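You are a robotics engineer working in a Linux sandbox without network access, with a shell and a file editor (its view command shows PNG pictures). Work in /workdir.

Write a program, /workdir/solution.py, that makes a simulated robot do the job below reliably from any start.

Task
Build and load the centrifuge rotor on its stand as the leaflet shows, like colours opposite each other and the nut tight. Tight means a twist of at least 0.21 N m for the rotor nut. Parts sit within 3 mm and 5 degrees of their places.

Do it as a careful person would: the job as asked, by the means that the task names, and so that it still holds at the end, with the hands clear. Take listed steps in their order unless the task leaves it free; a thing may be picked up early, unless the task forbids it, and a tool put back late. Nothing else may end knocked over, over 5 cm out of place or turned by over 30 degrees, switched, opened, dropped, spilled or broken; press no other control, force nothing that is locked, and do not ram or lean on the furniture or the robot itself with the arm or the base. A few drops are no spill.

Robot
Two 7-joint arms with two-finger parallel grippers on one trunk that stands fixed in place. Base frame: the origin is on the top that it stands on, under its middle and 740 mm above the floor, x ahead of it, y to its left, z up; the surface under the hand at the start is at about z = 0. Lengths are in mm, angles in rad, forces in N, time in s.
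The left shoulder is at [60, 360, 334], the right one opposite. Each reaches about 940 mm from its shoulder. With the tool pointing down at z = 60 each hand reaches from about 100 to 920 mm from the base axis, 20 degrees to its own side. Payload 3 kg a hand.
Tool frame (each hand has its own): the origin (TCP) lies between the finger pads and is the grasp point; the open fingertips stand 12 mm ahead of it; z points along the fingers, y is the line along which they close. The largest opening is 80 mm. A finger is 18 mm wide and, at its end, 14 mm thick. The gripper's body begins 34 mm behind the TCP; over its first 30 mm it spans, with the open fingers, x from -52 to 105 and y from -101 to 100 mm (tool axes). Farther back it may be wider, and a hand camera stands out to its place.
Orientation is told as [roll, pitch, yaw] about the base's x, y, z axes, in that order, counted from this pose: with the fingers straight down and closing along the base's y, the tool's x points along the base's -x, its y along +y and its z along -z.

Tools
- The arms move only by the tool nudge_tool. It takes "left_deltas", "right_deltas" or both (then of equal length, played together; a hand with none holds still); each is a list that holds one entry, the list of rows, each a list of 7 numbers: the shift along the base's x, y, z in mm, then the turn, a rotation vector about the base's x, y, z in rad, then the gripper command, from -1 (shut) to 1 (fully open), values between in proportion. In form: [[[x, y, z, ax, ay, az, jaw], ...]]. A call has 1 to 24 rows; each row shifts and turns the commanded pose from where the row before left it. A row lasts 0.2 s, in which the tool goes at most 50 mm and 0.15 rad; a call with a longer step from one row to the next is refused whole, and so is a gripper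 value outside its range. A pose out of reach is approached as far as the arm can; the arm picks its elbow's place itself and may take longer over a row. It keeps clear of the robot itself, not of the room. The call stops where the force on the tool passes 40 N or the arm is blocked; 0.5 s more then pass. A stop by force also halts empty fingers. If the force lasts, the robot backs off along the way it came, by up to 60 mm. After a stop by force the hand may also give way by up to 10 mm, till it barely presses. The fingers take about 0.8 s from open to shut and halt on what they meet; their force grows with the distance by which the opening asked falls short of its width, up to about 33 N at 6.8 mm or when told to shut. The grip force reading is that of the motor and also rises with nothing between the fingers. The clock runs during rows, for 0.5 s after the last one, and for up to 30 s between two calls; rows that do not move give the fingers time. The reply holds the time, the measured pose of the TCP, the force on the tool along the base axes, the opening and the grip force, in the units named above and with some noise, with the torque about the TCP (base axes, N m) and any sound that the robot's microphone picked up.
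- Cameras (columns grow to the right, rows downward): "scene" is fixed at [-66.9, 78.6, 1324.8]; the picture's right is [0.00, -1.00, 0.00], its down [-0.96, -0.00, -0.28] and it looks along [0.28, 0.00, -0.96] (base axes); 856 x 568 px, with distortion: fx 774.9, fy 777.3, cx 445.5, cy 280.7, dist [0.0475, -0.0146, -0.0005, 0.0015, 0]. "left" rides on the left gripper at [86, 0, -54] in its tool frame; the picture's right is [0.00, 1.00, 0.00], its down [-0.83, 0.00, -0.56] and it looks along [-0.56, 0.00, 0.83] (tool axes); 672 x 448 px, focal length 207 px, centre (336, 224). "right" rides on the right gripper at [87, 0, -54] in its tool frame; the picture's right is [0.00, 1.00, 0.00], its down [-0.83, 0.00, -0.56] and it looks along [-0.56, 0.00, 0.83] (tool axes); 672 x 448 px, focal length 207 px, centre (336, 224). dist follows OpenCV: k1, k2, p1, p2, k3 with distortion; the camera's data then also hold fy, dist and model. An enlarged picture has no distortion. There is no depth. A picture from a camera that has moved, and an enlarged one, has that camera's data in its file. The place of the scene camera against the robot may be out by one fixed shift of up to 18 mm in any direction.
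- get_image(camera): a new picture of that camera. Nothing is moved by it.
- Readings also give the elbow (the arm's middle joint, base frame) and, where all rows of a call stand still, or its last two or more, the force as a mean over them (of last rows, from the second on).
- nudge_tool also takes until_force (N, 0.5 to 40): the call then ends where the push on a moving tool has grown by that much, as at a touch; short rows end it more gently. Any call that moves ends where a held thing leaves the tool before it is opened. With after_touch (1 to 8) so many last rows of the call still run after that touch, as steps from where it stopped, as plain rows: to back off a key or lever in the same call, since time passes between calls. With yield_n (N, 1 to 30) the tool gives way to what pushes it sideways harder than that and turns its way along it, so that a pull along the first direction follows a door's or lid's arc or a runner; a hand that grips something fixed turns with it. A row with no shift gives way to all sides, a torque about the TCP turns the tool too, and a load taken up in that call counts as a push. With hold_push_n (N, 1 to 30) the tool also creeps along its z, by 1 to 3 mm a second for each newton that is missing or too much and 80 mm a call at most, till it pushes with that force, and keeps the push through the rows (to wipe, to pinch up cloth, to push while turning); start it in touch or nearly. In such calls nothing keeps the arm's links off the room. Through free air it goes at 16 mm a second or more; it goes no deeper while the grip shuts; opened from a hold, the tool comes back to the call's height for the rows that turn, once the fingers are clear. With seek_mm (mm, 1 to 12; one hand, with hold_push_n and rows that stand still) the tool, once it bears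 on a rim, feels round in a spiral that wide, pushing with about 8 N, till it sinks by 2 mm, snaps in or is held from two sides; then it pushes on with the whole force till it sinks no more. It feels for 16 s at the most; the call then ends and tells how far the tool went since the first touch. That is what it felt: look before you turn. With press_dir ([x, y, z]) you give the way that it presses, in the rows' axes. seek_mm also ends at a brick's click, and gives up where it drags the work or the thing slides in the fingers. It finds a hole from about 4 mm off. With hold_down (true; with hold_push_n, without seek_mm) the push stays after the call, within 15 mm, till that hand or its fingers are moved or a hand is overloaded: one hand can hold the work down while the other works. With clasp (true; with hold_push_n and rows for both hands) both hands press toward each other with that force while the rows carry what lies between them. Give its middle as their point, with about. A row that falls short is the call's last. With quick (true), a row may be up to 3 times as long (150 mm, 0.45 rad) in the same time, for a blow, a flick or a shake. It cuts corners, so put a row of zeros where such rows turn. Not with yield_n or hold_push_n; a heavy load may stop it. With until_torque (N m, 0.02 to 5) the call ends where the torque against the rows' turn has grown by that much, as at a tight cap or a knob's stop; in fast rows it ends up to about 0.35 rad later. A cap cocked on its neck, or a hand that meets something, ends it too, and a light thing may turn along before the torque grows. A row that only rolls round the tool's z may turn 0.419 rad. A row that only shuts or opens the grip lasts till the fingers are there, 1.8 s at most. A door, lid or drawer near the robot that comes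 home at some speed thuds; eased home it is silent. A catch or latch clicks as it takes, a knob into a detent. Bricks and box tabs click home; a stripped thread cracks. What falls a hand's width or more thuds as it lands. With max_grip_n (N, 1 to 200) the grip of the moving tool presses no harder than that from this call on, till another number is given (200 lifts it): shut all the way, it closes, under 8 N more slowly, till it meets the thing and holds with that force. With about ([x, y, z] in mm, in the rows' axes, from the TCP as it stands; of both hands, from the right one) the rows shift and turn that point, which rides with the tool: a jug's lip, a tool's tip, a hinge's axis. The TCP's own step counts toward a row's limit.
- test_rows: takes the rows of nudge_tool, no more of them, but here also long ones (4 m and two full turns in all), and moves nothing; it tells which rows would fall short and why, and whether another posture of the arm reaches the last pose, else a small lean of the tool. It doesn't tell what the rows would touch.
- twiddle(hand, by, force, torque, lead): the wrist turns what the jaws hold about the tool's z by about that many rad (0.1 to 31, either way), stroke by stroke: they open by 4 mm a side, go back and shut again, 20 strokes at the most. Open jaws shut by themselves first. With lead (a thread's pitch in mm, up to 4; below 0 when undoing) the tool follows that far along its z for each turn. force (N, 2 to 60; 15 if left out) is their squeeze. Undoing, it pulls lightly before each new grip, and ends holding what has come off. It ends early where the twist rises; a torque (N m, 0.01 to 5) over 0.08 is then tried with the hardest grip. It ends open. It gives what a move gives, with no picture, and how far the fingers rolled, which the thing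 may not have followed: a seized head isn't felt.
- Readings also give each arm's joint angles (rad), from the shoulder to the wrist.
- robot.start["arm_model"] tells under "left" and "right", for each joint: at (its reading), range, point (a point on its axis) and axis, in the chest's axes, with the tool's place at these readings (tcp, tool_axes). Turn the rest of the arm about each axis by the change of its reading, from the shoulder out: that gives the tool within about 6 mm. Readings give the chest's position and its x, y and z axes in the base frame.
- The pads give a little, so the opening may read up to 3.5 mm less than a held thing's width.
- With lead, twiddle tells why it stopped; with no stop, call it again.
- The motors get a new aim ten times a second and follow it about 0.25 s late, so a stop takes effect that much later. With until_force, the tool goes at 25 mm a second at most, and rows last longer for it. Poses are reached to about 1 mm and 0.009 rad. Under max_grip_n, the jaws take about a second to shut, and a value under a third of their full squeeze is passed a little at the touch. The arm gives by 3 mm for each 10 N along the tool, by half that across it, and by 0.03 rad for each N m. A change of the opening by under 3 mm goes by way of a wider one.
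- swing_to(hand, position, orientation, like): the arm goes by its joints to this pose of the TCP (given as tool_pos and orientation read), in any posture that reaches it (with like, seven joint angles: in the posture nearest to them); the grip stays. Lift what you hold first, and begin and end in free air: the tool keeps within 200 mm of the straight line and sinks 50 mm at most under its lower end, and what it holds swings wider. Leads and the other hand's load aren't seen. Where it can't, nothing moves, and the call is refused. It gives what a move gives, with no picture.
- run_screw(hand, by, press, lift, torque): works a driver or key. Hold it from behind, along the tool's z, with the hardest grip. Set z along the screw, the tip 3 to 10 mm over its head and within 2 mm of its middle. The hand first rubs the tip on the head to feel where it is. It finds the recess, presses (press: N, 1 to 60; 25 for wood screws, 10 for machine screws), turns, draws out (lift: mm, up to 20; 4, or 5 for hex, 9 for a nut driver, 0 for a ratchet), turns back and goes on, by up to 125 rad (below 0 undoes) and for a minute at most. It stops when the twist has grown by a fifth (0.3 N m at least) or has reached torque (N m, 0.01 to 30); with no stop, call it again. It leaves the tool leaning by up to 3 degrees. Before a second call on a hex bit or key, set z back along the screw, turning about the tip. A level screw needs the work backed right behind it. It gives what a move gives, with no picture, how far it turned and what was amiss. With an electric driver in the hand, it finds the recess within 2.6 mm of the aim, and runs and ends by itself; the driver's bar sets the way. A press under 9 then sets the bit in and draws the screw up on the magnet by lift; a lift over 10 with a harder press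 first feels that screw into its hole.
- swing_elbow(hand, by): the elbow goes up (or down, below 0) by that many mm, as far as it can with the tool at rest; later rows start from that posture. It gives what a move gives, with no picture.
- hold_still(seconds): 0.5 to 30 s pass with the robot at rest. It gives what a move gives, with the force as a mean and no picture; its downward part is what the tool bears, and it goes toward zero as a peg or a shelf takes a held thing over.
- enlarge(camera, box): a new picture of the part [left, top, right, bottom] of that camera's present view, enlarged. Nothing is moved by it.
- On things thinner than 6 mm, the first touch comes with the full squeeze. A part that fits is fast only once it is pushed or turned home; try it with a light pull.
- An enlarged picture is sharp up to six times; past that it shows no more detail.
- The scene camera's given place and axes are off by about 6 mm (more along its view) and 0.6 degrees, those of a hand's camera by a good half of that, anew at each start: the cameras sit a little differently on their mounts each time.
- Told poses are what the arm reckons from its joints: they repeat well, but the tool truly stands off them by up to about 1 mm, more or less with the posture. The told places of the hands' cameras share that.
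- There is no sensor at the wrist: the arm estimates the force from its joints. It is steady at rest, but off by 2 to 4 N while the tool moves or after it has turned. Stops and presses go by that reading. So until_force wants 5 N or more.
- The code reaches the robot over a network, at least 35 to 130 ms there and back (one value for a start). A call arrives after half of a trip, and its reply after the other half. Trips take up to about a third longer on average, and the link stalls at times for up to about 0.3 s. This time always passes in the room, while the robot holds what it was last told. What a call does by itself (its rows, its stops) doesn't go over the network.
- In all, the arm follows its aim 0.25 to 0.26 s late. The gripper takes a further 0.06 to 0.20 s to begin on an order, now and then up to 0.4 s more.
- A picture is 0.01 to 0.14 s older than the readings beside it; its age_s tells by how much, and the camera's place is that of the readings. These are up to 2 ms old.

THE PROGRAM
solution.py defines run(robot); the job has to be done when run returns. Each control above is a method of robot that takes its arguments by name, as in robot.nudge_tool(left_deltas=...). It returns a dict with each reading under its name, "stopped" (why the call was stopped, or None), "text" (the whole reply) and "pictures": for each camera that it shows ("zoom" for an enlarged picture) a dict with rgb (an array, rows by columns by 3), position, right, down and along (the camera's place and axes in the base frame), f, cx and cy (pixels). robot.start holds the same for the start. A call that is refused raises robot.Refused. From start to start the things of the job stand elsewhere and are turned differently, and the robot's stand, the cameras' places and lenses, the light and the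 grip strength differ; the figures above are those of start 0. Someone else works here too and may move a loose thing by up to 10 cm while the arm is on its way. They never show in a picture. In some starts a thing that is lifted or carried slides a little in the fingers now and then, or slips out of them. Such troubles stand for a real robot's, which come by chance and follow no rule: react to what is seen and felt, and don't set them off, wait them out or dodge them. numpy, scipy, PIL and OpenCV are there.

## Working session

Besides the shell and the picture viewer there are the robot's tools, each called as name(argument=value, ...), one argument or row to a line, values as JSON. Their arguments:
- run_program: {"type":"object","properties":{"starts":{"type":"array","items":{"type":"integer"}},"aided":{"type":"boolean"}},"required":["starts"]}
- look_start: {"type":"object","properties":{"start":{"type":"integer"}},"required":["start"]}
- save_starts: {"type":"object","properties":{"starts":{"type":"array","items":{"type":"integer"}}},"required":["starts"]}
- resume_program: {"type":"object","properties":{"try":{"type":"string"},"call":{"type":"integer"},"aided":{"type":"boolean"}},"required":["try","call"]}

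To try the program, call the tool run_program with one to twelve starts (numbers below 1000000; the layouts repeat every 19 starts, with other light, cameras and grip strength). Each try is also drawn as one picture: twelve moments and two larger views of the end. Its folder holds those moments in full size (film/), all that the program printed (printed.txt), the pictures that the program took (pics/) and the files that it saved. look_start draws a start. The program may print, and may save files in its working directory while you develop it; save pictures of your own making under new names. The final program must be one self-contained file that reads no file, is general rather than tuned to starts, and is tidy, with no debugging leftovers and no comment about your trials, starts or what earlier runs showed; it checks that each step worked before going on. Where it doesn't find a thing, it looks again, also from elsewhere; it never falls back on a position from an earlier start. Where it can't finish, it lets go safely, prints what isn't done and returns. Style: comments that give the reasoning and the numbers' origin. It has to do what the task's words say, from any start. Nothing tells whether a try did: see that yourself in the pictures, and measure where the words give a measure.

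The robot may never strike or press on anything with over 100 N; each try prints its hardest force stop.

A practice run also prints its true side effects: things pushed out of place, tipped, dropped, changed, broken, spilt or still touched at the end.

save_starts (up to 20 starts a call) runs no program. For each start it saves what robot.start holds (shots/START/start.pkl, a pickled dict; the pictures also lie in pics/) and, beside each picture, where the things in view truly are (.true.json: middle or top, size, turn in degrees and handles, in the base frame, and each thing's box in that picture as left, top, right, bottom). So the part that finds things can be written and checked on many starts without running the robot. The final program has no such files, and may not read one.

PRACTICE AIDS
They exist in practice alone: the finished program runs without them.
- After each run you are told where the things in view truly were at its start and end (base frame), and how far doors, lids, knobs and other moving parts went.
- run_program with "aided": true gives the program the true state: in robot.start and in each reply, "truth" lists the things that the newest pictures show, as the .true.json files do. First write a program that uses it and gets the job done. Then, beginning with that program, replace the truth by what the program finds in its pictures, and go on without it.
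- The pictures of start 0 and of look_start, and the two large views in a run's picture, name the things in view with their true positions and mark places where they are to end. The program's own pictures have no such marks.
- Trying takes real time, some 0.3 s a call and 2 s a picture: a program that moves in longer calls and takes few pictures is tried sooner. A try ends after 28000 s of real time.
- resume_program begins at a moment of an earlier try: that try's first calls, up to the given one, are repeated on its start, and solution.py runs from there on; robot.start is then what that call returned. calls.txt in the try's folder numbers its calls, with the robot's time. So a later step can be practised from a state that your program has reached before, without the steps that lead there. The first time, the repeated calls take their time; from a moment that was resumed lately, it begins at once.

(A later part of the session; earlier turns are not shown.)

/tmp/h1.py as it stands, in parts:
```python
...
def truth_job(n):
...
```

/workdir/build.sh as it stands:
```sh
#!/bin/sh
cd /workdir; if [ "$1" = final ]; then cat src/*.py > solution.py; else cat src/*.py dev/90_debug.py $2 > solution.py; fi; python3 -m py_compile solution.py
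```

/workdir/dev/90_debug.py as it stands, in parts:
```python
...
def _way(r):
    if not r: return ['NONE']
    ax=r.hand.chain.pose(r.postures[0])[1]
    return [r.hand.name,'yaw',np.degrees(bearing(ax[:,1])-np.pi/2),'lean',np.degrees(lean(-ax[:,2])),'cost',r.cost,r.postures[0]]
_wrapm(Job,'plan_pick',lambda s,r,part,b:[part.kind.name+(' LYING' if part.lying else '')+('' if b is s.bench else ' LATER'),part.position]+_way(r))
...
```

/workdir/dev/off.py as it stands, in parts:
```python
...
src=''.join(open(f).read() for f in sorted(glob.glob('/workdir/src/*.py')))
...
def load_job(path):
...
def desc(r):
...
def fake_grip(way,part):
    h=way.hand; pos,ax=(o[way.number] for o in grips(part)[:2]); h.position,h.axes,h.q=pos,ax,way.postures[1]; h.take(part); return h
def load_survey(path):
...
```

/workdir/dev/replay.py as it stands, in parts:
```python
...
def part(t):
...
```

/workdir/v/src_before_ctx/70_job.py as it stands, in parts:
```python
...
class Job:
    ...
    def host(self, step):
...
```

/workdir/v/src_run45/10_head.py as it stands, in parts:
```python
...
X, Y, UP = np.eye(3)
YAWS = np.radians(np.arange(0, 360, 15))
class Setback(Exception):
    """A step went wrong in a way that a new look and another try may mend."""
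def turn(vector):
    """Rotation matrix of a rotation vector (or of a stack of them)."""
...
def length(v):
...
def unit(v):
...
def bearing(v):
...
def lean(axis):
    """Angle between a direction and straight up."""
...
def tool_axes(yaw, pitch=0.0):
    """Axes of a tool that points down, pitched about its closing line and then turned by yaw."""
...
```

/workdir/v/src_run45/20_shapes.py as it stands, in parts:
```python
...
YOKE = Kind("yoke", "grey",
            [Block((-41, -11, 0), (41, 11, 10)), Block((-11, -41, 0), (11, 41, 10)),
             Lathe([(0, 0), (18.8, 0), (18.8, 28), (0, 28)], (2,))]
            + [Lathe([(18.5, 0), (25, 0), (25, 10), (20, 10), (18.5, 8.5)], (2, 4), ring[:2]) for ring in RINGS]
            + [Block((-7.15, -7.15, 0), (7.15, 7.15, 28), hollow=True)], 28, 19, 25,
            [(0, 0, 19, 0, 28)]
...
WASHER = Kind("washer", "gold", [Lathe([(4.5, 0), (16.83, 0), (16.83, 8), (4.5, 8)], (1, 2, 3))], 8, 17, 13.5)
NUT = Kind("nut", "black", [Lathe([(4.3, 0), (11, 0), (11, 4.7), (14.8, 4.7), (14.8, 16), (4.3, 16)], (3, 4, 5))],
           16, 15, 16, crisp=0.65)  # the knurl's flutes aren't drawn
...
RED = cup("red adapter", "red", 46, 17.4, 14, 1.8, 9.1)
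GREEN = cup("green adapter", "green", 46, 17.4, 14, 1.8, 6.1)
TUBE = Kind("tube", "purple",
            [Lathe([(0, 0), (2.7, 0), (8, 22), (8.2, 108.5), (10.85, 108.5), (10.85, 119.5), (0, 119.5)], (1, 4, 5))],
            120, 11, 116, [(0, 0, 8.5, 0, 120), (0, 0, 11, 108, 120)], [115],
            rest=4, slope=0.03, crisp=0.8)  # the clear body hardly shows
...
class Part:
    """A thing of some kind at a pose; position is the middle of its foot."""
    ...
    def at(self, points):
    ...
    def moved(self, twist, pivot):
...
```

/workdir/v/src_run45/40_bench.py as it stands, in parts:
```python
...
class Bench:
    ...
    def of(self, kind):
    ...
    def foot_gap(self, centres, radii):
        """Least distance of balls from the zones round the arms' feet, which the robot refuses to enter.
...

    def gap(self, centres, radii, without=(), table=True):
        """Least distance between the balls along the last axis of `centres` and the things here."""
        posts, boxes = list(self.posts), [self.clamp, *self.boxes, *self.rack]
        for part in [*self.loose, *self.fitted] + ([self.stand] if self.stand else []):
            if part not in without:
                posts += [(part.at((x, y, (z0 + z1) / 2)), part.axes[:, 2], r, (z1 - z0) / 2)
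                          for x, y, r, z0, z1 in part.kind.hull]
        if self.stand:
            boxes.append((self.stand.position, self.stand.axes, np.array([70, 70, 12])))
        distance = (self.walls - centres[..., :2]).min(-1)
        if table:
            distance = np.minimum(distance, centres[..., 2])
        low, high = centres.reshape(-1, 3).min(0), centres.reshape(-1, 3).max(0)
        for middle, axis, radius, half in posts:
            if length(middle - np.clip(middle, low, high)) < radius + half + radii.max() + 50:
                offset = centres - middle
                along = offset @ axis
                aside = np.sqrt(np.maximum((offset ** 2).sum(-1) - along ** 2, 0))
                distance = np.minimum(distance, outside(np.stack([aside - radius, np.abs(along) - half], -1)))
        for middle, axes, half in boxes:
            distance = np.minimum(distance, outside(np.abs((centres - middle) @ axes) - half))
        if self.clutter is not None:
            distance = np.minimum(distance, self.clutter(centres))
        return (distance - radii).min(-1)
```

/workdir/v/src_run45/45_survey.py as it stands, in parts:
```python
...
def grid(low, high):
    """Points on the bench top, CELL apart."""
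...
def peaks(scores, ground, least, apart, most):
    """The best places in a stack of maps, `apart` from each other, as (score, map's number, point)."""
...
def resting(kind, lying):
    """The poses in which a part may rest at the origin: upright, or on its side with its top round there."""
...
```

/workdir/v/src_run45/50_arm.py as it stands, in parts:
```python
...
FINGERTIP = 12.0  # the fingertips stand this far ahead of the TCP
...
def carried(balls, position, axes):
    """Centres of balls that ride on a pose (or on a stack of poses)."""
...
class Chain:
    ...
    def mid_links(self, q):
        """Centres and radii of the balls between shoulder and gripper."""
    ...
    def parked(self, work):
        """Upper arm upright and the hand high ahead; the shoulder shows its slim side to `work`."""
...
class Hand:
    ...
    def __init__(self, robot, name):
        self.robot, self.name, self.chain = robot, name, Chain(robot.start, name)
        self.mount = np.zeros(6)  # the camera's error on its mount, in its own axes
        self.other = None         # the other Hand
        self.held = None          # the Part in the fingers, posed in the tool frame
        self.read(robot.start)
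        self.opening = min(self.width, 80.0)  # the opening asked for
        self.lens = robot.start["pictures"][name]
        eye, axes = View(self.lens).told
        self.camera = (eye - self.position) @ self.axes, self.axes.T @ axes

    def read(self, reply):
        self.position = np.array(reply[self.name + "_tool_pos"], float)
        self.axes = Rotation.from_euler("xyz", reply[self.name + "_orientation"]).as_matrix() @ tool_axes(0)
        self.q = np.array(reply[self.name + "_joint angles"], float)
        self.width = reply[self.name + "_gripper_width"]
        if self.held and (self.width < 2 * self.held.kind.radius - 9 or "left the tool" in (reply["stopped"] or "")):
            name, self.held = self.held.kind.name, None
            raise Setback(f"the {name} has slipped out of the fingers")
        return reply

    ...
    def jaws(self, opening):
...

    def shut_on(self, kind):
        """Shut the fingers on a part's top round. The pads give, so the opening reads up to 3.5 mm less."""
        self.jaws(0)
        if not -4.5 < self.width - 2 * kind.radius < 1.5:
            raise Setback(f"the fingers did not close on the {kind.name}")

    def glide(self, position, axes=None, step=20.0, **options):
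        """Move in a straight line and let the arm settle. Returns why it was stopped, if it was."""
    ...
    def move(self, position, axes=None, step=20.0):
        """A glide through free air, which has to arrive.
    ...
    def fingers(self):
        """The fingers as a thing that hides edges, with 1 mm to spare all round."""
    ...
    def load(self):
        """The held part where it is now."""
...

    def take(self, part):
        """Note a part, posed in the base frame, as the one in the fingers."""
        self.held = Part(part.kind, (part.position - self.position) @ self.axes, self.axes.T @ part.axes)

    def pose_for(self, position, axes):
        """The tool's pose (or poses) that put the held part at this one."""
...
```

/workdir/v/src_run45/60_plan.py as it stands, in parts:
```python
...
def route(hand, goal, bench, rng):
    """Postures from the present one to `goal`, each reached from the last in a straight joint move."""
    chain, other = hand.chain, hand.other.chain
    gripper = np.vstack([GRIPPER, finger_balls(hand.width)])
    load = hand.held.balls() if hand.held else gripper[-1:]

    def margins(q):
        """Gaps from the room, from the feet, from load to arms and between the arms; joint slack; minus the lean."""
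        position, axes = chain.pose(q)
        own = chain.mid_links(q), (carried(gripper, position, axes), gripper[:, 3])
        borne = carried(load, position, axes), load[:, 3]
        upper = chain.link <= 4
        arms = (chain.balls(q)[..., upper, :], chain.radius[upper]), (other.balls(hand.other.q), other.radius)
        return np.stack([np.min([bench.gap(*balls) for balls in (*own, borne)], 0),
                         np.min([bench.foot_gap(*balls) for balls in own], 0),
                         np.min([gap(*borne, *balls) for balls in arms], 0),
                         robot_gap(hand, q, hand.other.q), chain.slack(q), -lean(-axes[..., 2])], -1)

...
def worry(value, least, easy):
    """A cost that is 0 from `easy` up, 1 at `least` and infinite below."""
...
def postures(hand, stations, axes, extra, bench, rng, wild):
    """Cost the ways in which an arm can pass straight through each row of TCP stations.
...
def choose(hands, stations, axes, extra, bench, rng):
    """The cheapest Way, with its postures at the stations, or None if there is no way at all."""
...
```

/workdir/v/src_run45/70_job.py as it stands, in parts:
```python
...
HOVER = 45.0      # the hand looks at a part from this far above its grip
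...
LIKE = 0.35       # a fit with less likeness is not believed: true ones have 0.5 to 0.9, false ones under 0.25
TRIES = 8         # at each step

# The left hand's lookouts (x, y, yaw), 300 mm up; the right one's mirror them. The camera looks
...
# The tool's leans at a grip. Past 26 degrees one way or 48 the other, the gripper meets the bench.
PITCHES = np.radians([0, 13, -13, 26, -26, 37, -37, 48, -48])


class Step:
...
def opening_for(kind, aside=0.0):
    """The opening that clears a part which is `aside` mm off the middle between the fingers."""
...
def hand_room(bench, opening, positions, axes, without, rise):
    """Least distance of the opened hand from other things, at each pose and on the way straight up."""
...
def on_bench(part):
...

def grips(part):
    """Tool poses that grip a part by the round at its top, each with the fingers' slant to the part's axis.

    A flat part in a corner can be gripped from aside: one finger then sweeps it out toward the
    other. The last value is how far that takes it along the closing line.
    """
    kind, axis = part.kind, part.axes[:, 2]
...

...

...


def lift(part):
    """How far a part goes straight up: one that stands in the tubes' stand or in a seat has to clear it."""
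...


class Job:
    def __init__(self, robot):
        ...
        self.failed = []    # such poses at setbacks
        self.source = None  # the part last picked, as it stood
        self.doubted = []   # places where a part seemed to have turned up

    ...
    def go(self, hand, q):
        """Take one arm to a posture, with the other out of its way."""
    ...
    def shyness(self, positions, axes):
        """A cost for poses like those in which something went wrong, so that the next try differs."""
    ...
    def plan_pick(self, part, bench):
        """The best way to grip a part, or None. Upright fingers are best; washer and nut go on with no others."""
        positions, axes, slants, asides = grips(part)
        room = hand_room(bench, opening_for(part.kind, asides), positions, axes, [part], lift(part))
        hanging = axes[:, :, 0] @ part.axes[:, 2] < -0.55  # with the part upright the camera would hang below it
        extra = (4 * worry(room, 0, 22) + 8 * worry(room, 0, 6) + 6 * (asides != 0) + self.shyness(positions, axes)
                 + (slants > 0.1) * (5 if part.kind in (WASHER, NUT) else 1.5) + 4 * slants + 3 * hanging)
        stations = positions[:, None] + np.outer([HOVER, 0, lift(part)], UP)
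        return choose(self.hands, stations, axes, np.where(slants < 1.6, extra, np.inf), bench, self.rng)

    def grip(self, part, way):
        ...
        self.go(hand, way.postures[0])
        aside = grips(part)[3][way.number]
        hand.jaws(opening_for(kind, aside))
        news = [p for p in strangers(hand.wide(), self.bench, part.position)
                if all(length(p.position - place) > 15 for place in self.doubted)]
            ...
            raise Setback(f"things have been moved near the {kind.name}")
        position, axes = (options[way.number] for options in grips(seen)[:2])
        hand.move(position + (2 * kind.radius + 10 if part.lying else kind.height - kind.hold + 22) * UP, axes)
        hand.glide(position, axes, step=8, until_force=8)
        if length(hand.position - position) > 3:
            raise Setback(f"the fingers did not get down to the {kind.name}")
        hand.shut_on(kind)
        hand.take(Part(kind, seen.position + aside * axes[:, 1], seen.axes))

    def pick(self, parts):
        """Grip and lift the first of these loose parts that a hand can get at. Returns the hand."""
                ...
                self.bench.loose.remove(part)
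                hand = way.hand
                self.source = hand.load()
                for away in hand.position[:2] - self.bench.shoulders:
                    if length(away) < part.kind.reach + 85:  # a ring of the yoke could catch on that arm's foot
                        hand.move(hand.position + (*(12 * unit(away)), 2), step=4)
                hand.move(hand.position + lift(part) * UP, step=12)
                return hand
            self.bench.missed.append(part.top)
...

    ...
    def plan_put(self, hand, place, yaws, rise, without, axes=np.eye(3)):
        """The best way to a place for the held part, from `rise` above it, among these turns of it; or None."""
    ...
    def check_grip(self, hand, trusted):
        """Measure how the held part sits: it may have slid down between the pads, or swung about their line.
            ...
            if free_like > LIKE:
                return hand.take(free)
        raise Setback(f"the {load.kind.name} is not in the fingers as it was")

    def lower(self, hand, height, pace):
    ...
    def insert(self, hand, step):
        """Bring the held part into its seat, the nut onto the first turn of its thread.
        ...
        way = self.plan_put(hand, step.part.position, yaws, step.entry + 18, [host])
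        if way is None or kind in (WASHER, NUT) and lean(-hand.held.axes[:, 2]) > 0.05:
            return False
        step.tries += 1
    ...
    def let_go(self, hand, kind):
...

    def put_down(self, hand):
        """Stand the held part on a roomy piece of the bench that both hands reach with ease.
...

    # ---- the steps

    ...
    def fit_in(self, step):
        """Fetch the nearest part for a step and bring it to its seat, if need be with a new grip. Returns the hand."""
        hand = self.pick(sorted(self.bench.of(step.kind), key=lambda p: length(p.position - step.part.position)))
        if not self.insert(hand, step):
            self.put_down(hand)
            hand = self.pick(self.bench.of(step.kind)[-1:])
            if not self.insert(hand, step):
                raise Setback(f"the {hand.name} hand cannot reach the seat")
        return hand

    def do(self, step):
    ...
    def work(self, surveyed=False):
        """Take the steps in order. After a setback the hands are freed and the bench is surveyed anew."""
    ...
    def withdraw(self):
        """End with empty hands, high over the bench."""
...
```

View /tmp/m.jpg

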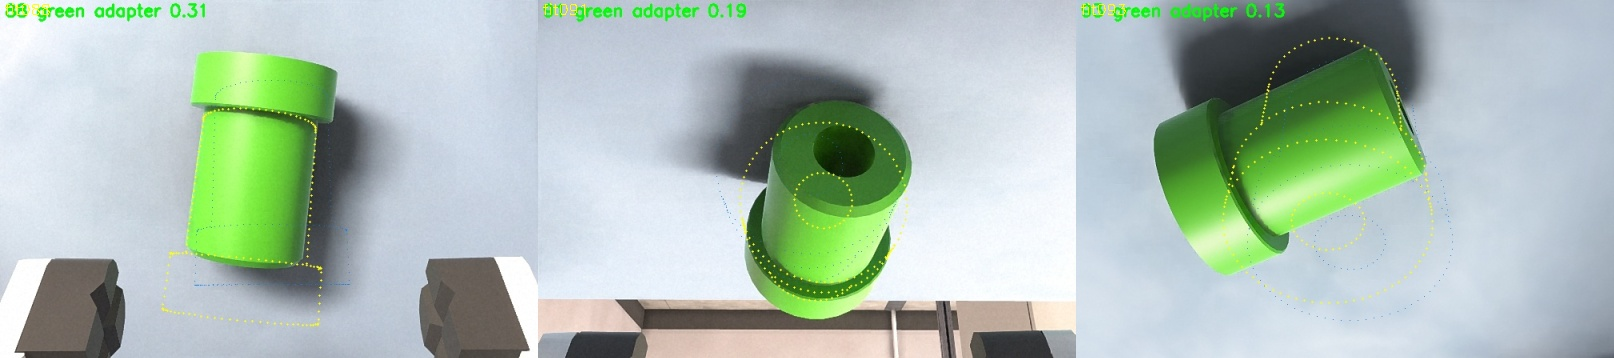

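```bash
cd /workdir && cat > /tmp/sub.py <<'EOF'
def sub(path, old, new):
    path='/workdir/'+path
    s=open(path).read(); assert s.count(old)==1,(path,old,s.count(old)); open(path,'w').write(s.replace(old,new))
EOF
python3 - <<'EOF'
exec(open('/tmp/sub.py').read())
# bench
sub('src/40_bench.py','''    def gap(self, centres, radii, without=(), table=True):
''','''    def off_feet(self, part):
        """The shift that takes a part out of those zones. Lifted inside one, it is caught and swung in the fingers."""
        balls, away = part.balls(), min(part.position[:2] - self.shoulders, key=length)
        return np.append(unit(away), 0.1) * max(-self.foot_gap(balls[:, :3], balls[:, 3]), 0)

    def gap(self, centres, radii, without=(), table=True):
''')
# hand
sub('src/50_arm.py','''        self.held = None          # the Part in the fingers, posed in the tool frame
''','''        self.held = None          # the Part in the fingers, posed in the tool frame
        self.unsure = False       # whether it may sit there otherwise
        self.pinch = 0.0          # the opening at which the fingers met it
''')
sub('src/50_arm.py','''(self.width < 2 * self.held.kind.radius - 9 or''','''(self.width < self.pinch - 8 or''')
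sub('src/50_arm.py','''    def shut_on(self, kind):
        """Shut the fingers on a part's top round. The pads give, so the opening reads up to 3.5 mm less."""
        self.jaws(0)
        if not -4.5 < self.width - 2 * kind.radius < 1.5:
            raise Setback(f"the fingers did not close on the {kind.name}")
''','''    def shut_on(self, kind, play=0):
        """Shut the fingers on a part as wide as its top round. The pads give, so the opening reads up to 3.5 mm less."""
        self.jaws(0)
        self.pinch = self.width
        if not -4.5 - play < self.width - 2 * kind.radius < 1.5 + play:
            raise Setback(f"the fingers did not close on the {kind.name}")
''')
sub('src/50_arm.py','''    def take(self, part):
        """Note a part, posed in the base frame, as the one in the fingers."""
        self.held = Part(part.kind, (part.position - self.position) @ self.axes, self.axes.T @ part.axes)
''','''    def load_balls(self):
        """Balls that cover the held part, in the tool frame; for an unsure one, however it has swung about the TCP."""
        balls = self.held.balls()
        return np.array([[0, 0, 0, (length(balls[:, :3]) + balls[:, 3]).max()]]) if self.unsure else balls

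    def take(self, part, unsure=False):
        """Note a part, posed in the base frame, as the one in the fingers."""
        self.held = Part(part.kind, (part.position - self.position) @ self.axes, self.axes.T @ part.axes)
        self.unsure = unsure
''')
# route
sub('src/60_plan.py','''    load = hand.held.balls() if hand.held else gripper[-1:]
''','''    load = hand.load_balls() if hand.held else gripper[-1:]
''')
sub('src/60_plan.py','''        own = chain.mid_links(q), (carried(gripper, position, axes), gripper[:, 3])
        borne = carried(load, position, axes), load[:, 3]
''','''        borne = carried(load, position, axes), load[:, 3]
        moving = chain.mid_links(q), (carried(gripper, position, axes), gripper[:, 3]), borne
''')
sub('src/60_plan.py','''[bench.gap(*balls) for balls in (*own, borne)]''','''[bench.gap(*balls) for balls in moving]''')
sub('src/60_plan.py','''[bench.foot_gap(*balls) for balls in own]''','''[bench.foot_gap(*balls) for balls in moving]''')
# grips
s=open('/workdir/src/70_job.py').read()
a=s.index('def grips(part):'); b=s.index('def lift(part):')
s=s[:a]+'''Grip = collections.namedtuple("Grip", "position axes opening aside skew rough cost")


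def grips(part):
    """The ways to grip a part, as a Grip of stacks.

    A proper grip is on the round at the top, best with upright fingers; washer and nut go on with
    no others. In a corner these two can be gripped from `aside`: one finger sweeps them out.
    A lying part in a tight spot can be seized by its middle, if need be at a `skew` that the pads
    take out as they shut. Such a `rough` grip only serves to carry it into the open.
    """
    kind, axis, flat = part.kind, part.axes[:, 2], part.kind in (WASHER, NUT)
    if part.lying:
        yaws, styles = bearing(axis) + np.array([0, np.pi]), [(0, 0, 0)] + [(0, skew, 1) for skew in SKEWS]
    else:
        sides = (0, 1, -1) if flat and on_bench(part) else (0,)
        yaws, styles = YAWS, [(side * (36 - kind.radius), 0, 0) for side in sides]
    yaw, pitch, aside, skew, rough = np.transpose([(y, p, *s) for y, p, s in itertools.product(yaws, PITCHES, styles)])
    axes = tool_axes(yaw + skew, pitch)
    slant = np.arccos(np.clip(-axes[:, :, 2] @ axis, -1, 1))

    def corner(angle):  # how far a leaning finger, 18 mm wide, reaches past the TCP
        return FINGERTIP * np.cos(angle) + 9 * np.abs(np.sin(angle))

    along = np.where(rough, kind.height / 2, kind.hold - FINGERTIP + corner(slant))
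    position = part.at(np.outer(along, UP)) + aside[:, None] * axes[:, :, 1]
    position[:, 2] = np.maximum(position[:, 2], corner(pitch) + 1.5)
    hanging = axes[:, :, 0] @ axis < -0.55  # with the part upright the camera would hang below it
    proper = np.where(slant < 1.6, (slant > 0.1) * (5 if flat else 1.5) + 4 * slant + 3 * hanging, np.inf)
    cost = np.where(rough, 14 + 4 * np.abs(skew) + 2 * np.abs(pitch), proper + 6 * (aside != 0))
    return Grip(position, axes, opening_for(kind, aside + 16 * np.sin(skew)), aside, skew, rough > 0, cost)


def grip_number(part, number):
    return Grip(*(stack[number] for stack in grips(part)))


'''+s[b:]
open('/workdir/src/70_job.py','w').write(s)
sub('src/70_job.py','''PITCHES = np.radians([0, 13, -13, 26, -26, 37, -37, 48, -48])
''','''PITCHES = np.radians([0, 13, -13, 26, -26, 37, -37, 48, -48])
SKEWS = np.radians([0, 20, -20, 40, -40])  # at more, a lying bucket doesn't fit between the open fingers
''')
sub('src/70_job.py','''        """The best way to grip a part, or None. Upright fingers are best; washer and nut go on with no others."""
        positions, axes, slants, asides = grips(part)
        room = hand_room(bench, opening_for(part.kind, asides), positions, axes, [part], lift(part))
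        hanging = axes[:, :, 0] @ part.axes[:, 2] < -0.55  # with the part upright the camera would hang below it
        extra = (4 * worry(room, 0, 22) + 8 * worry(room, 0, 6) + 6 * (asides != 0) + self.shyness(positions, axes)
                 + (slants > 0.1) * (5 if part.kind in (WASHER, NUT) else 1.5) + 4 * slants + 3 * hanging)
        stations = positions[:, None] + np.outer([HOVER, 0, lift(part)], UP)
        return choose(self.hands, stations, axes, np.where(slants < 1.6, extra, np.inf), bench, self.rng)
''','''        """The best way to grip and lift a part, or None."""
        grip, draw = grips(part), bench.off_feet(part)
        room = np.min([hand_room(bench, grip.opening, grip.position + share * draw, grip.axes, [part], lift(part))
                       for share in ((0, 0.5, 1) if draw.any() else (0,))], 0)
        extra = grip.cost + 4 * worry(room, 0, 22) + 8 * worry(room, 0, 6) + self.shyness(grip.position, grip.axes)
        stations = grip.position[:, None] + [HOVER * UP, np.zeros(3), draw + lift(part) * UP]
        return choose(self.hands, stations, grip.axes, extra, bench, self.rng)
''')
sub('src/70_job.py','''        aside = grips(part)[3][way.number]
        hand.jaws(opening_for(kind, aside))
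''','''        hand.jaws(grip_number(part, way.number).opening)
''')
sub('src/70_job.py','''        position, axes = (options[way.number] for options in grips(seen)[:2])
        hand.move(position + (2 * kind.radius + 10 if part.lying else kind.height - kind.hold + 22) * UP, axes)
        hand.glide(position, axes, step=8, until_force=8)
        if length(hand.position - position) > 3:
            raise Setback(f"the fingers did not get down to the {kind.name}")
        hand.shut_on(kind)
        hand.take(Part(kind, seen.position + aside * axes[:, 1], seen.axes))
''','''        grip = grip_number(seen, way.number)
        over = 2 * kind.radius + 10 if part.lying else kind.height - kind.hold + 22
        hand.move(grip.position + over * UP, grip.axes)
        hand.glide(grip.position, grip.axes, step=8, until_force=8)
        if length(hand.position - grip.position) > 3:
            raise Setback(f"the fingers did not get down to the {kind.name}")
        hand.shut_on(kind, play=12 * grip.rough)  # a shank is up to 10 mm thinner, and a skew adds as much
        self.source = seen.moved(np.concatenate([grip.aside * grip.axes[:, 1], grip.skew * UP]), grip.position)
        self.rough = grip.rough
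        hand.take(self.source, unsure=grip.rough)
''')
sub('src/70_job.py','''                hand = way.hand
                self.source = hand.load()
                for away in hand.position[:2] - self.bench.shoulders:
                    if length(away) < part.kind.reach + 85:  # a ring of the yoke could catch on that arm's foot
                        hand.move(hand.position + (*(12 * unit(away)), 2), step=4)
                hand.move(hand.position + lift(part) * UP, step=12)
''','''                hand, draw = way.hand, self.bench.off_feet(self.source)
                if draw.any():
                    hand.move(hand.position + draw, step=5)
                hand.move(hand.position + lift(part) * UP, step=12)
''')
sub('src/70_job.py','''        self.source = None  # the part last picked, as it stood
''','''        self.source = None  # the part last gripped, as it stood
        self.rough = False  # whether that grip was a rough one
''')
sub('src/70_job.py','''                return hand.take(free)
        raise Setback''','''                return hand.take(free)
        hand.unsure = True
        raise Setback''')
sub('src/70_job.py','''        if way is None or kind in (WASHER, NUT) and lean(-hand.held.axes[:, 2]) > 0.05:
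''','''        if way is None or self.rough or kind in (WASHER, NUT) and lean(-hand.held.axes[:, 2]) > 0.05:
''')
s=open('/workdir/src/70_job.py').read()
a=s.index('    def put_down(self, hand):'); b=s.index('    # ---- the steps')
s=s[:a]+'''    def roomy_places(self, reach):
        """Up to three points on the bench that both hands reach with ease, with this much room around."""
        ground = grid((230, -330), (450, 330))[::3, ::3]
        room = self.bench.gap(ground[..., None, :] + np.outer([10, 50, 90], UP), np.zeros(3), table=False)
        merit = np.where(room > reach + 15, np.minimum(room, 120) - 0.1 * np.abs(ground[..., 1]), -1)
        return [point for _, _, point in peaks(merit[None], ground, 0, 80, 3)]

    def put_down(self, hand):
        """Stand the held part on a roomy piece of the bench, or lay it there from a rough grip.

        Failing that it goes back as it was, and so does a tube, which can't stand by itself.
        """
        kind, source = hand.held.kind, self.source
        if self.rough:
            foot = source.position - source.at(kind.height / 2 * UP) * (1, 1, 0)  # counted from under its middle
            places = [Part(kind, point + foot, source.axes) for point in self.roomy_places(kind.height / 2)]
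        else:
            places = [Part(kind, point) for point in self.roomy_places(kind.reach) if kind is not TUBE]
        for place in [*places, source]:
            yaws = np.zeros(1) if place.lying else YAWS
            way = self.plan_put(hand, place.position, yaws, lift(place) + HOVER * hand.unsure, [], place.axes)
            if way:
                break
        else:
            raise Setback(f"there is nowhere to put the {kind.name}")
        self.go(hand, way.postures[0])
        if not place.lying:
            with contextlib.suppress(Setback):  # the touch makes up for a height that could not be measured
                self.check_grip(hand, trusted=False)
        if hand.held:
            place = Part(kind, place.position, turn(yaws[way.number] * UP) @ place.axes)
            position, tool = hand.pose_for(place.position, place.axes)
            hand.move(position + (lift(place) - 10) * UP, tool, step=10)
            hand.glide(position - 2 * UP, tool, step=4, until_force=6)
            self.bench.loose.append(place)
            self.let_go(hand, kind)

'''+s[b:]
open('/workdir/src/70_job.py','w').write(s)
sub('src/70_job.py','''        """Fetch the nearest part for a step and bring it to its seat, if need be with a new grip. Returns the hand."""
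        hand = self.pick(sorted(self.bench.of(step.kind), key=lambda p: length(p.position - step.part.position)))
        if not self.insert(hand, step):
            self.put_down(hand)
            hand = self.pick(self.bench.of(step.kind)[-1:])
            if not self.insert(hand, step):
                raise Setback(f"the {hand.name} hand cannot reach the seat")
        return hand
''','''        """Fetch the nearest part for a step and bring it to its seat, if need be with new grips. Returns the hand."""
        parts = sorted(self.bench.of(step.kind), key=lambda p: length(p.position - step.part.position))
        for _ in range(3):  # at the worst: into the open, onto its foot, into the seat
            hand = self.pick(parts)
            if self.insert(hand, step):
                return hand
            self.put_down(hand)
            parts = self.bench.of(step.kind)[-1:]
        raise Setback("no grip will do for the seat")
''')
EOF
sed -i 's/pos,ax=(o\[way.number\] for o in grips(part)\[:2\])/pos,ax=grip_number(part,way.number)[:2]/' dev/off.py; ./build.sh; cat /tmp/h1.py
```

```text
exec(open('/workdir/dev/off.py').read())
import json,time
def truth_job(n):
    job=load_job('runs/042_start65/state_079.pkl'); b=job.bench
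    T=json.load(open(glob.glob('/workdir/shots/%d/pics/*scene*.true.json'%n)[0])); T=T.get('things',T) if isinstance(T,dict) else T
    b.loose=[]; b.rack=[]; b.boxes=[]; b.walls=np.array([900.,1500]); b.stand=None
    for t in T:
        k={'rotor yoke':YOKE,'clamp washer':WASHER,'rotor bucket':BUCKET,'tube adapter':RED,'purple-capped tube':TUBE,'rotor nut':NUT}.get(t['name'])
        p=np.array([*t['centre'][:2],0.]); ax=turn(np.radians(t['yaw'])*UP)
        if k: b.loose.append(Part(k,p+k.rest*UP,ax))
        elif 'leaflet' in t['name']: b.boxes.append((p+[20,0,0],np.eye(3),np.array([100,220,200.])))
        elif 'rotor' in t['name'] or 'centrifuge' in t['name']: b.stand=Part(STAND,p,ax)
        elif 'tube stand' not in t['name']: b.boxes.append((p,ax,np.array(t['size'])*[.5,.5,1]))
    if b.stand is None: b.stand=Part(STAND,[400,0,0])
    b.place_rack(); job.steps=leaflet(b.stand)
    return job,T
if __name__=='__main__':
  for n in range(19):
    job,T=truth_job(n); b=job.bench
    for p in list(b.loose):
        d=length(p.position[:2]-b.shoulders).min()
        if d<215:
            t=time.time(); w=job.plan_pick(p,b); s=''
            if w:
                h=w.hand; h.other.q=h.other.chain.parked(p.position); h.q=h.chain.parked(p.position); h.width=60.; h.held=None
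                try:
                    t1=time.time(); r=route(h,w.postures[0],b,job.rng); s+=' in %d (%.1fs)'%(len(r),time.time()-t1)
                    fake_grip(w,p); h.q=w.postures[2]; h.width=2*p.kind.radius; b.loose.remove(p)
                    q,_=h.chain.solve(b.stand.top+80*UP,tool_axes(0),h.chain.plain(b.stand.top+80*UP,tool_axes(0)))
                    t1=time.time(); r=route(h,q,b,job.rng); s+=' out %d (%.1fs)'%(len(r),time.time()-t1)
                except Setback as e: s+=' '+str(e)
                if p not in b.loose: b.loose.append(p)
                h.held=None
            print(n,p.kind.name[:6],p.position[:2],round(d),desc(w),s,'%.1fs'%(time.time()-t),flush=True)
```

```bash
cd /workdir && cat > /tmp/y8.py <<'EOF'
exec(open('/workdir/dev/off.py').read())
for f in ('runs/045_start103/state_079.pkl','runs/044_start84/state_135.pkl'):
    job=load_job(f); b=job.bench; p=b.of(YOKE)[0]; print(b.off_feet(p))
    w=job.plan_pick(p,b); print(desc(w))
    h=w.hand; h.other.q=h.other.chain.parked(p.position)
    fake_grip(w,p); h.q=w.postures[2]; h.width=37.; b.loose.remove(p); st=job.steps[0]
    w2=job.plan_put(h,st.part.position,st.host.yaw+YAWS[::6],st.entry+18,[st.host]); print(desc(w2))
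    r=route(h,w2.postures[0],b,job.rng); print([h.chain.pose(q)[0].round() for q in r])
EOF
python3 /tmp/y8.py; cat > /tmp/mc.py <<'EOF'
__name__='x'
exec(open('/tmp/h1.py').read())
import collections
rng=np.random.default_rng(int(sys.argv[1])); C=collections.Counter(); t0=time.time()
while time.time()-t0<float(sys.argv[2]):
    n=int(rng.integers(19)); job,T=truth_job(n); b=job.bench
    k=int(rng.integers(3,13)); kind=job.steps[k].kind; kind=RED if kind is GREEN else kind
    b.fitted=[s.part for s in job.steps[:k]]
    for s in job.steps[:k+1]:
        kk=RED if s.kind is GREEN else s.kind
        c=sorted(b.of(kk),key=lambda p:length(p.position-s.part.position))
        if c: src=c[0]; b.loose.remove(src)
    if not c: continue
    for _ in range(50):
        at=src.position*(1,1,0)+rng.choice([0,0,rng.random()])*(b.stand.position-src.position)*(1,1,0)+np.append(rng.normal(0,55,2),0)
        pose=resting(kind,True)[rng.integers(24)]; part=Part(kind,pose.position+at,pose.axes); bl=part.balls()
        if b.gap(bl[:,:3],bl[:,3],table=False)>0 and length(bl[:,None,:2]-b.shoulders).min()>92 and at[0]>-40: break
    else: continue
    b.loose.append(part); w=job.plan_pick(part,b)
    g=grip_number(part,w.number) if w else None
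    tag='NONE' if w is None else 'rough%d'%round(abs(np.degrees(g.skew))) if g.rough else 'proper'
    C[tag]+=1
    if tag=='NONE': print(n,kind.name[:3],'mid',part.at(kind.height/2*UP)[:2].round(),'dir',round(np.degrees(bearing(part.axes[:,2]))),'stand',(part.at(kind.height/2*UP)-b.stand.position)[:2].round(),flush=True)
print(C)
EOF
python3 /tmp/mc.py 0 200 > /tmp/mc0.txt & python3 /tmp/mc.py 1 200 > /tmp/mc1.txt; wait; cat /tmp/mc0.txt /tmp/mc1.txt
```

```text
[37.61733702 -7.66163483  3.8389643 ]
right yaw -165 lean 26 camz -0.44 cost 4.8 q [ 0.97  1.03  0.44  1.22  0.    1.19 -2.15]
right yaw -167 lean 26 camz -0.44 cost 0.6 q [ 0.81  0.17 -0.04  2.21  0.26  1.18 -2.74]
[array([251., 321., 220.]), array([365., -10., 192.])]
[37.01722999 -7.44926519  3.77593282]
right yaw -165 lean 26 camz -0.44 cost 4.8 q [ 0.97  1.03  0.44  1.22  0.    1.19 -2.15]
right yaw -167 lean 26 camz -0.44 cost 0.6 q [ 0.81  0.17 -0.04  2.2   0.25  1.18 -2.75]
[array([251., 321., 220.]), array([365., -10., 192.])]
0 buc mid [ 366. -105.] dir 15 stand [ -34. -105.]
17 buc mid [ 505. -129.] dir -105 stand [ 105. -129.]
0 tub mid [501. 176.] dir -75 stand [101. 176.]
17 buc mid [  66. -221.] dir -165 stand [-334. -221.]
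3 red mid [500. -68.] dir -45 stand [100. -68.]
10 red mid [414.  98.] dir -135 stand [14. 98.]
18 red mid [499. 103.] dir -75 stand [ 99. 103.]
18 red mid [502.  54.] dir 165 stand [102.  54.]
13 buc mid [305. -13.] dir -90 stand [-95. -13.]
0 red mid [303. -19.] dir -90 stand [-97. -19.]
7 buc mid [ 240. -312.] dir 105 stand [-160. -312.]
0 buc mid [ 390. -149.] dir 90 stand [ -10. -149.]
9 buc mid [ 324. -103.] dir -30 stand [ -76. -103.]
17 buc mid [ 509. -111.] dir -120 stand [ 109. -111.]
14 tub mid [405.  95.] dir 15 stand [ 5. 95.]
14 red mid [506. -73.] dir -135 stand [106. -73.]
1 buc mid [ 452. -129.] dir 120 stand [  52. -129.]
2 red mid [505.  33.] dir 15 stand [105.  33.]
7 buc mid [  84. -256.] dir 0 stand [-316. -256.]
18 buc mid [ 518. -117.] dir -150 stand [ 118. -117.]
5 buc mid [ 443. -119.] dir 0 stand [  43. -119.]
10 buc mid [ 287. -107.] dir 165 stand [-113. -107.]
1 red mid [ 194. -352.] dir 60 stand [-206. -352.]
1 buc mid [ 392. -158.] dir 150 stand [  -8. -158.]
12 red mid [ 143. -275.] dir -15 stand [-257. -275.]
11 buc mid [491. -89.] dir 60 stand [ 91. -89.]
17 tub mid [628. 305.] dir 135 stand [228. 305.]
5 buc mid [ 506. -141.] dir 150 stand [ 106. -141.]
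6 tub mid [527. 333.] dir 0 stand [127. 333.]
5 tub mid [457. 224.] dir 75 stand [ 57. 224.]
6 red mid [507. 121.] dir 15 stand [107. 121.]
9 red mid [303. -26.] dir -60 stand [-97. -26.]
4 tub mid [427. 288.] dir 90 stand [ 27. 288.]
18 red mid [515.  74.] dir -75 stand [115.  74.]
Counter({'proper': 187, 'rough0': 70, 'rough20': 35, 'NONE': 34, 'rough40': 26})
8 tub mid [356. 147.] dir 15 stand [-44. 147.]
16 tub mid [473. 251.] dir 90 stand [ 73. 251.]
10 buc mid [ 316. -113.] dir -15 stand [ -84. -113.]
8 tub mid [422. 214.] dir -90 stand [ 22. 214.]
3 red mid [516. -66.] dir -105 stand [116. -66.]
8 red mid [505. -98.] dir 105 stand [105. -98.]
0 red mid [523.  96.] dir -135 stand [123.  96.]
7 red mid [ 511. -166.] dir 90 stand [ 111. -166.]
14 red mid [ 467. -127.] dir 0 stand [  67. -127.]
3 red mid [506.  98.] dir -150 stand [106.  98.]
13 buc mid [ 410. -113.] dir 30 stand [  10. -113.]
9 tub mid [518.  80.] dir 105 stand [118.  80.]
13 tub mid [536. 288.] dir -105 stand [136. 288.]
13 buc mid [ 193. -406.] dir 105 stand [-207. -406.]
16 red mid [ 26. -78.] dir -150 stand [-374.  -78.]
17 tub mid [511. 112.] dir 120 stand [111. 112.]
17 buc mid [ 520. -201.] dir 75 stand [ 120. -201.]
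7 buc mid [524. -31.] dir -90 stand [124. -31.]
11 tub mid [629. 349.] dir 180 stand [229. 349.]
7 buc mid [ 499. -173.] dir -90 stand [  99. -173.]
18 red mid [ 412. -113.] dir -15 stand [  12. -113.]
3 red mid [505.  11.] dir -135 stand [105.  11.]
18 buc mid [ 438. -103.] dir 0 stand [  38. -103.]
1 tub mid [361.  86.] dir 0 stand [-39.  86.]
0 red mid [506.  80.] dir 45 stand [106.  80.]
7 buc mid [501.   6.] dir -90 stand [101.   6.]
18 red mid [407.  91.] dir -15 stand [ 7. 91.]
13 tub mid [500. 288.] dir 105 stand [100. 288.]
7 tub mid [531. 209.] dir -165 stand [131. 209.]
0 red mid [507. -57.] dir 105 stand [107. -57.]
11 red mid [507. -84.] dir 75 stand [107. -84.]
9 tub mid [445. 347.] dir -105 stand [ 45. 347.]
5 buc mid [480. 110.] dir -165 stand [ 80. 110.]
17 buc mid [ 332. -114.] dir 15 stand [ -68. -114.]
8 tub mid [311. 223.] dir 75 stand [-89. 223.]
4 red mid [489. 106.] dir -90 stand [ 89. 106.]
13 buc mid [508. 106.] dir -165 stand [108. 106.]
11 tub mid [602. 284.] dir -135 stand [202. 284.]
14 buc mid [ 331. -158.] dir 105 stand [ -69. -158.]
1 tub mid [366. 267.] dir -15 stand [-34. 267.]
Counter({'proper': 183, 'rough0': 53, 'NONE': 40, 'rough20': 26, 'rough40': 21})
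```

```bash
cd /workdir && python3 - <<'EOF'
exec(open('/tmp/sub.py').read())
s=open('/workdir/src/70_job.py').read()
a=s.index('Grip = collections.namedtuple'); b=s.index('def grip_number(')
s=s[:a]+'''Grip = collections.namedtuple("Grip", "position axes opening aside skew rough cost")


def grips(part):
    """The ways to grip a part, as a Grip of stacks.

    A proper grip is on the round at the top, best with upright fingers; washer and nut go on with
    no others. In a corner these two can be gripped from `aside`: one finger sweeps them out.
    A part that lies in a tight spot can be seized `along` its shank, or a short one by its ends, if need
    be at a `skew` that the pads take out as they shut. Such a `rough` grip serves to get it into the open.
    """
    kind, axis, flat = part.kind, part.axes[:, 2], part.kind in (WASHER, NUT)
    if part.lying:
        seizes = [(0, 0.5), (np.pi / 2, 0.5)] if kind.height < 60 else [(0, 0.25), (0, 0.5), (0, 0.7)]
        styles = [(0, 0, 0, 0)] + [(0, across + skew, skew, along) for across, along in seizes for skew in SKEWS]
        yaws = bearing(axis) + np.array([0, np.pi])
    else:
        styles = [(side * (36 - kind.radius), 0, 0, 0) for side in ((0, 1, -1) if flat and on_bench(part) else (0,))]
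        yaws = YAWS
    yaw, pitch, aside, twist, skew, along = np.transpose(
        [(yaw, pitch, *style) for yaw, pitch, style in itertools.product(yaws, PITCHES, styles)])
    axes, rough = tool_axes(yaw + twist, pitch), along > 0
    slant = np.arccos(np.clip(-axes[:, :, 2] @ axis, -1, 1))

    def corner(angle):  # how far a leaning finger, 18 mm wide, reaches past the TCP
        return FINGERTIP * np.cos(angle) + 9 * np.abs(np.sin(angle))

    height = np.where(rough, along * kind.height, kind.hold - FINGERTIP + corner(slant))
    position = part.at(np.outer(height, UP)) + aside[:, None] * axes[:, :, 1]
    position[:, 2] = np.maximum(position[:, 2], corner(pitch) + 1.5)
    hanging = axes[:, :, 0] @ axis < -0.55  # with the part upright the camera would hang below it
    proper = np.where(slant < 1.6, (slant > 0.1) * (5 if flat else 1.5) + 4 * slant + 3 * hanging, np.inf)
    cost = np.where(rough, 14 + 4 * np.abs(skew) + 2 * np.abs(pitch) + 5 * np.abs(along - 0.5), proper + 6 * (aside != 0))
    return Grip(position, axes, opening_for(kind, aside + 14 * np.sin(twist)), aside, skew, rough, cost)


'''+s[b:]
open('/workdir/src/70_job.py','w').write(s)
EOF
cat > /tmp/mc.py <<'EOF'
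exec(open('/workdir/dev/off.py').read())
import collections,time
S=[sorted(glob.glob(d+'/state_*'))[0][9:] for d in sorted(glob.glob('/workdir/runs/04[45]_*'))]
rng=np.random.default_rng(int(sys.argv[1])); C=collections.Counter(); t0=time.time()
while time.time()-t0<float(sys.argv[2]):
    n=S[int(rng.integers(len(S)))]; job=load_job(n); b=job.bench
    k=int(rng.integers(3,13)); kind=job.steps[k].kind
    b.fitted=[s.part for s in job.steps[:k]]
    for s in job.steps[:k+1]:
        c=sorted(b.of(s.kind),key=lambda p:length(p.position-s.part.position))
        if c: src=c[0]; b.loose.remove(src)
    if not c: continue
    for _ in range(50):
        at=src.position*(1,1,0)+rng.choice([0,0,rng.random()])*(b.stand.position-src.position)*(1,1,0)+np.append(rng.normal(0,55,2),0)
        pose=resting(kind,True)[rng.integers(24)]; part=Part(kind,pose.position+at,pose.axes); bl=part.balls()
        if b.gap(bl[:,:3],bl[:,3],table=False)>0 and length(bl[:,None,:2]-b.shoulders).min()>92 and at[0]>-40: break
    else: continue
    b.loose.append(part); w=job.plan_pick(part,b)
    g=grip_number(part,w.number) if w else None
    tag='NONE' if w is None else ('ends' if abs(g.axes[:,1]@part.axes[:,2])>.7 else 'rough')+'%d'%round(abs(np.degrees(g.skew))) if g.rough else 'proper'
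    if w and g.rough:
        h=fake_grip(w,part); b.loose.remove(part); src=part.moved(np.array([0,0,0,0,0,g.skew]),g.position); h.take(src,True); h.q=w.postures[2]; h.width=35.
        h.other.q=h.other.chain.parked(g.position); foot=src.position-src.at(kind.height/2*UP)*(1,1,0); w2=None
        for p in job.roomy_places(kind.height/2):
            w2=job.plan_put(h,p+foot,np.zeros(1),90,[],src.axes)
            if w2: break
        if not w2: tag='noput'
        else:
            try: route(h,w2.postures[0],b,job.rng)
            except Setback: tag='noroute'
            lie=Part(kind,p+foot,src.axes); b.loose.append(lie); w3=job.plan_pick(lie,b)
            if not w3 or grip_number(lie,w3.number).rough: tag='roughagain'
    C[tag]+=1
    if tag in('NONE','noput','noroute','roughagain'): print(tag,n[5:17],kind.name[:3],'mid',part.at(kind.height/2*UP)[:2].round(),'dir',round(np.degrees(bearing(part.axes[:,2]))),'stand',(part.at(kind.height/2*UP)-b.stand.position)[:2].round(),flush=True)
print(C)
EOF
python3 /tmp/mc.py 0 300 > /tmp/mc0.txt & python3 /tmp/mc.py 1 300 > /tmp/mc1.txt; wait; cat /tmp/mc0.txt /tmp/mc1.txt
```

```text
Traceback (most recent call last):
  File "/tmp/mc.py", line 3, in <module>
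    S=[sorted(glob.glob(d+'/state_*'))[0][9:] for d in sorted(glob.glob('/workdir/runs/04[45]_*'))]
       ~~~~~~~~~~~~~~~~~~~~~~~~~~~~~~~^^^
IndexError: list index out of range
Traceback (most recent call last):
  File "/tmp/mc.py", line 3, in <module>
    S=[sorted(glob.glob(d+'/state_*'))[0][9:] for d in sorted(glob.glob('/workdir/runs/04[45]_*'))]
       ~~~~~~~~~~~~~~~~~~~~~~~~~~~~~~~^^^
IndexError: list index out of range
```

```bash
cd /workdir && sed -i "s#^S=.*#S=[f[9:] for d in sorted(glob.glob('/workdir/runs/04[45]_*')) for f in sorted(glob.glob(d+'/state_*'))[:1]]#" /tmp/mc.py; python3 /tmp/mc.py 0 300 > /tmp/mc0.txt & python3 /tmp/mc.py 1 300 > /tmp/mc1.txt; wait; cat /tmp/mc0.txt /tmp/mc1.txt
```

```text
NONE 044_start81/ buc mid [490.   1.] dir 45 stand [125.  10.]
NONE 045_start106 tub mid [640. 235.] dir 180 stand [275. 245.]
roughagain 044_start80/ buc mid [ 363. -102.] dir 105 stand [  -3. -142.]
noroute 044_start92/ gre mid [ -22. -189.] dir -60 stand [-337. -279.]
NONE 045_start106 tub mid [607. 248.] dir -165 stand [242. 259.]
roughagain 045_start98/ buc mid [ 409. -165.] dir 105 stand [  44. -154.]
NONE 044_start92/ gre mid [ 86. -28.] dir 105 stand [-230. -118.]
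NONE 044_start82/ buc mid [378. -14.] dir -165 stand [  13. -104.]
noput 045_start104 tub mid [416. 326.] dir -90 stand [ 52. 236.]
roughagain 045_start97/ buc mid [ 451. -240.] dir 180 stand [  85. -330.]
roughagain 045_start103 buc mid [220. -84.] dir -60 stand [-145.  -74.]
Counter({'proper': 93, 'rough0': 32, 'rough40': 12, 'ends0': 10, 'rough20': 7, 'NONE': 5, 'roughagain': 4, 'noroute': 1, 'noput': 1, 'ends20': 1})
NONE 044_start90/ tub mid [604. 290.] dir 90 stand [239. 300.]
NONE 045_start113 tub mid [537. 162.] dir 90 stand [172.  72.]
NONE 045_start97/ buc mid [ 113. -269.] dir 120 stand [-252. -359.]
NONE 045_start103 gre mid [481. -30.] dir 165 stand [115. -20.]
NONE 044_start80/ tub mid [535. 243.] dir 90 stand [170. 203.]
noput 044_start81/ buc mid [510. 109.] dir -75 stand [145. 119.]
NONE 045_start98/ buc mid [461. -47.] dir 75 stand [ 97. -36.]
NONE 045_start108 tub mid [639. 389.] dir 165 stand [274. 299.]
NONE 044_start90/ red mid [473. -23.] dir -60 stand [108. -13.]
NONE 044_start93/ tub mid [405.  95.] dir -15 stand [ 40. 105.]
roughagain 045_start103 buc mid [ 450. -187.] dir -150 stand [  85. -177.]
NONE 044_start83/ buc mid [501.   6.] dir -90 stand [137.  15.]
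roughagain 044_start84/ buc mid [ 453. -137.] dir -165 stand [  88. -128.]
NONE 045_start98/ red mid [ 79. -36.] dir 90 stand [-286.  -25.]
NONE 045_start106 tub mid [499. 187.] dir 105 stand [134. 197.]
noroute 044_start88/ buc mid [  29. -112.] dir 30 stand [-336.  -52.]
Counter({'proper': 121, 'rough0': 38, 'ends0': 12, 'NONE': 12, 'rough20': 11, 'rough40': 9, 'ends20': 4, 'roughagain': 2, 'noput': 1, 'ends40': 1, 'noroute': 1})
```

```bash
cd /workdir && python3 - <<'EOF'
exec(open('/tmp/sub.py').read())
sub('src/70_job.py','''        """Stand the held part on a roomy piece of the bench, or lay it there from a rough grip.
''','''        """Stand the held part on a roomy piece of the bench, or from a rough grip lay it ready for a proper one.
''')
sub('src/70_job.py','''            foot = source.position - source.at(kind.height / 2 * UP) * (1, 1, 0)  # counted from under its middle
            places = [Part(kind, point + foot, source.axes) for point in self.roomy_places(kind.height / 2)]
''','''            middle = source.at(kind.height / 2 * UP) * (1, 1, 0)
            laid = (source.moved(np.append(point - middle, yaw * UP), middle)
                    for point in self.roomy_places(kind.height / 2) for yaw in YAWS[::4])
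            places = (part for part in laid if (way := self.plan_pick(part, self.bench)) and way.cost < ROUGH)
''')
sub('src/70_job.py','''        for place in [*places, source]:
            yaws = np.zeros(1) if place.lying else YAWS
            way = self.plan_put(hand, place.position, yaws, lift(place) + HOVER * hand.unsure, [], place.axes)
''','''        for place in itertools.chain(places, [source]):
            yaws = np.zeros(1) if place.lying else YAWS
            way = self.plan_put(hand, place.position, yaws, lift(place) + HOVER * hand.unsure, [], place.axes)
''')
sub('src/70_job.py','''            places = (part for part in laid if (way := self.plan_pick(part, self.bench)) and way.cost < ROUGH)
''','''            places = (part for part in laid if (pick := self.plan_pick(part, self.bench)) and pick.cost < ROUGH)
''')
sub('src/70_job.py','''    cost = np.where(rough, 14 + 4 * np.abs(skew) + 2 * np.abs(pitch) + 5 * np.abs(along - 0.5), proper + 6 * (aside != 0))
''','''    awkward = 4 * np.abs(skew) + 2 * np.abs(pitch) + 5 * np.abs(along - 0.5)
    cost = np.where(rough, ROUGH + awkward, proper + 6 * (aside != 0))
''')
sub('src/70_job.py','''TRIES = 8         # at each step
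''','''ROUGH = 14.0      # the cost of a rough grip: more than that of any proper one with room to spare
TRIES = 8         # at each step
''')
sub('src/50_arm.py','''        """Shut the fingers on a part as wide as its top round. The pads give, so the opening reads up to 3.5 mm less."""''',
'''        """Shut the fingers on a part as wide as its top round. The pads give: the opening reads up to 3.5 mm less."""''')
sub('dev/90_debug.py','''return [r.hand.name,'yaw',''','''return [r.hand.name,'yaw',''')
EOF
python3 --version; cat > /tmp/exp.py <<'EOF'
def _experiment(job):
    job.steps=job.steps[:2]; job.work(True); job.withdraw(); print('left',len(job.steps))
EOF
./res.sh runs/045_start103/state_079.pkl /tmp/exp.py
```

```text
Python 3.13.15
```

resume_program(
  try="045_start103",
  call=79,
  aided=true,
)

```text
start 103: the program ran to its end; ended at 207 s after 60 calls; force stops 0; side effects: none; picture: runs/047_start103/film.png
truly, at the start (base frame, mm): rotor yoke middle [213.0, 330.0, 14.0], turned 2.0 degrees; clamp washer middle [316.0, -247.0, 4.0], turned -72.0 degrees; rotor bucket middle [228.0, -310.0, 43.0], turned 100.0 degrees; tube adapter middle [87.0, -141.0, 23.0], turned 119.0 degrees; rotor bucket middle [446.0, -160.0, 43.0], turned -171.0 degrees; tube adapter middle [220.0, 85.0, 23.0], turned 172.0 degrees; rotor bucket middle [426.0, -312.0, 43.0], turned 40.0 degrees; tube adapter middle [201.0, -163.0, 23.0], turned 13.0 degrees; rotor bucket middle [284.0, -161.0, 43.0], turned -101.0 degrees; tube adapter middle [495.0, -79.0, 23.0], turned 11.0 degrees; purple-capped tube middle [365.0, 195.0, 64.0], turned -92.0 degrees; purple-capped tube middle [367.0, 243.0, 64.0], turned -92.0 degrees; rotor nut middle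 [545.0, 259.0, 8.0], turned 64.0 degrees; tube stand middle [366.0, 219.0, 33.0], turned -92.0 degrees; leaflet middle [646.0, -18.0, 133.0], turned -91.0 degrees; carton of seals middle [530.0, -395.0, 20.0], turned -90.0 degrees
truly, at the end (base frame, mm): rotor yoke middle [365.0, -10.0, 114.0], turned 0.0 degrees; clamp washer middle [366.0, -10.0, 132.0], turned 137.0 degrees; rotor bucket middle [228.0, -310.0, 43.0], turned 100.0 degrees; tube adapter middle [87.0, -141.0, 23.0], turned 119.0 degrees; rotor bucket middle [446.0, -160.0, 43.0], turned -171.0 degrees; tube adapter middle [220.0, 85.0, 23.0], turned 172.0 degrees; rotor bucket middle [426.0, -312.0, 43.0], turned 40.0 degrees; tube adapter middle [201.0, -163.0, 23.0], turned 13.0 degrees; rotor bucket middle [284.0, -161.0, 43.0], turned -101.0 degrees; tube adapter middle [495.0, -79.0, 23.0], turned 11.0 degrees; purple-capped tube middle [365.0, 195.0, 64.0], turned -92.0 degrees; purple-capped tube middle [367.0, 243.0, 64.0], turned -92.0 degrees; rotor nut middle [545.0, 259.0, 8.0], turned 64.0 degrees
left 0
```

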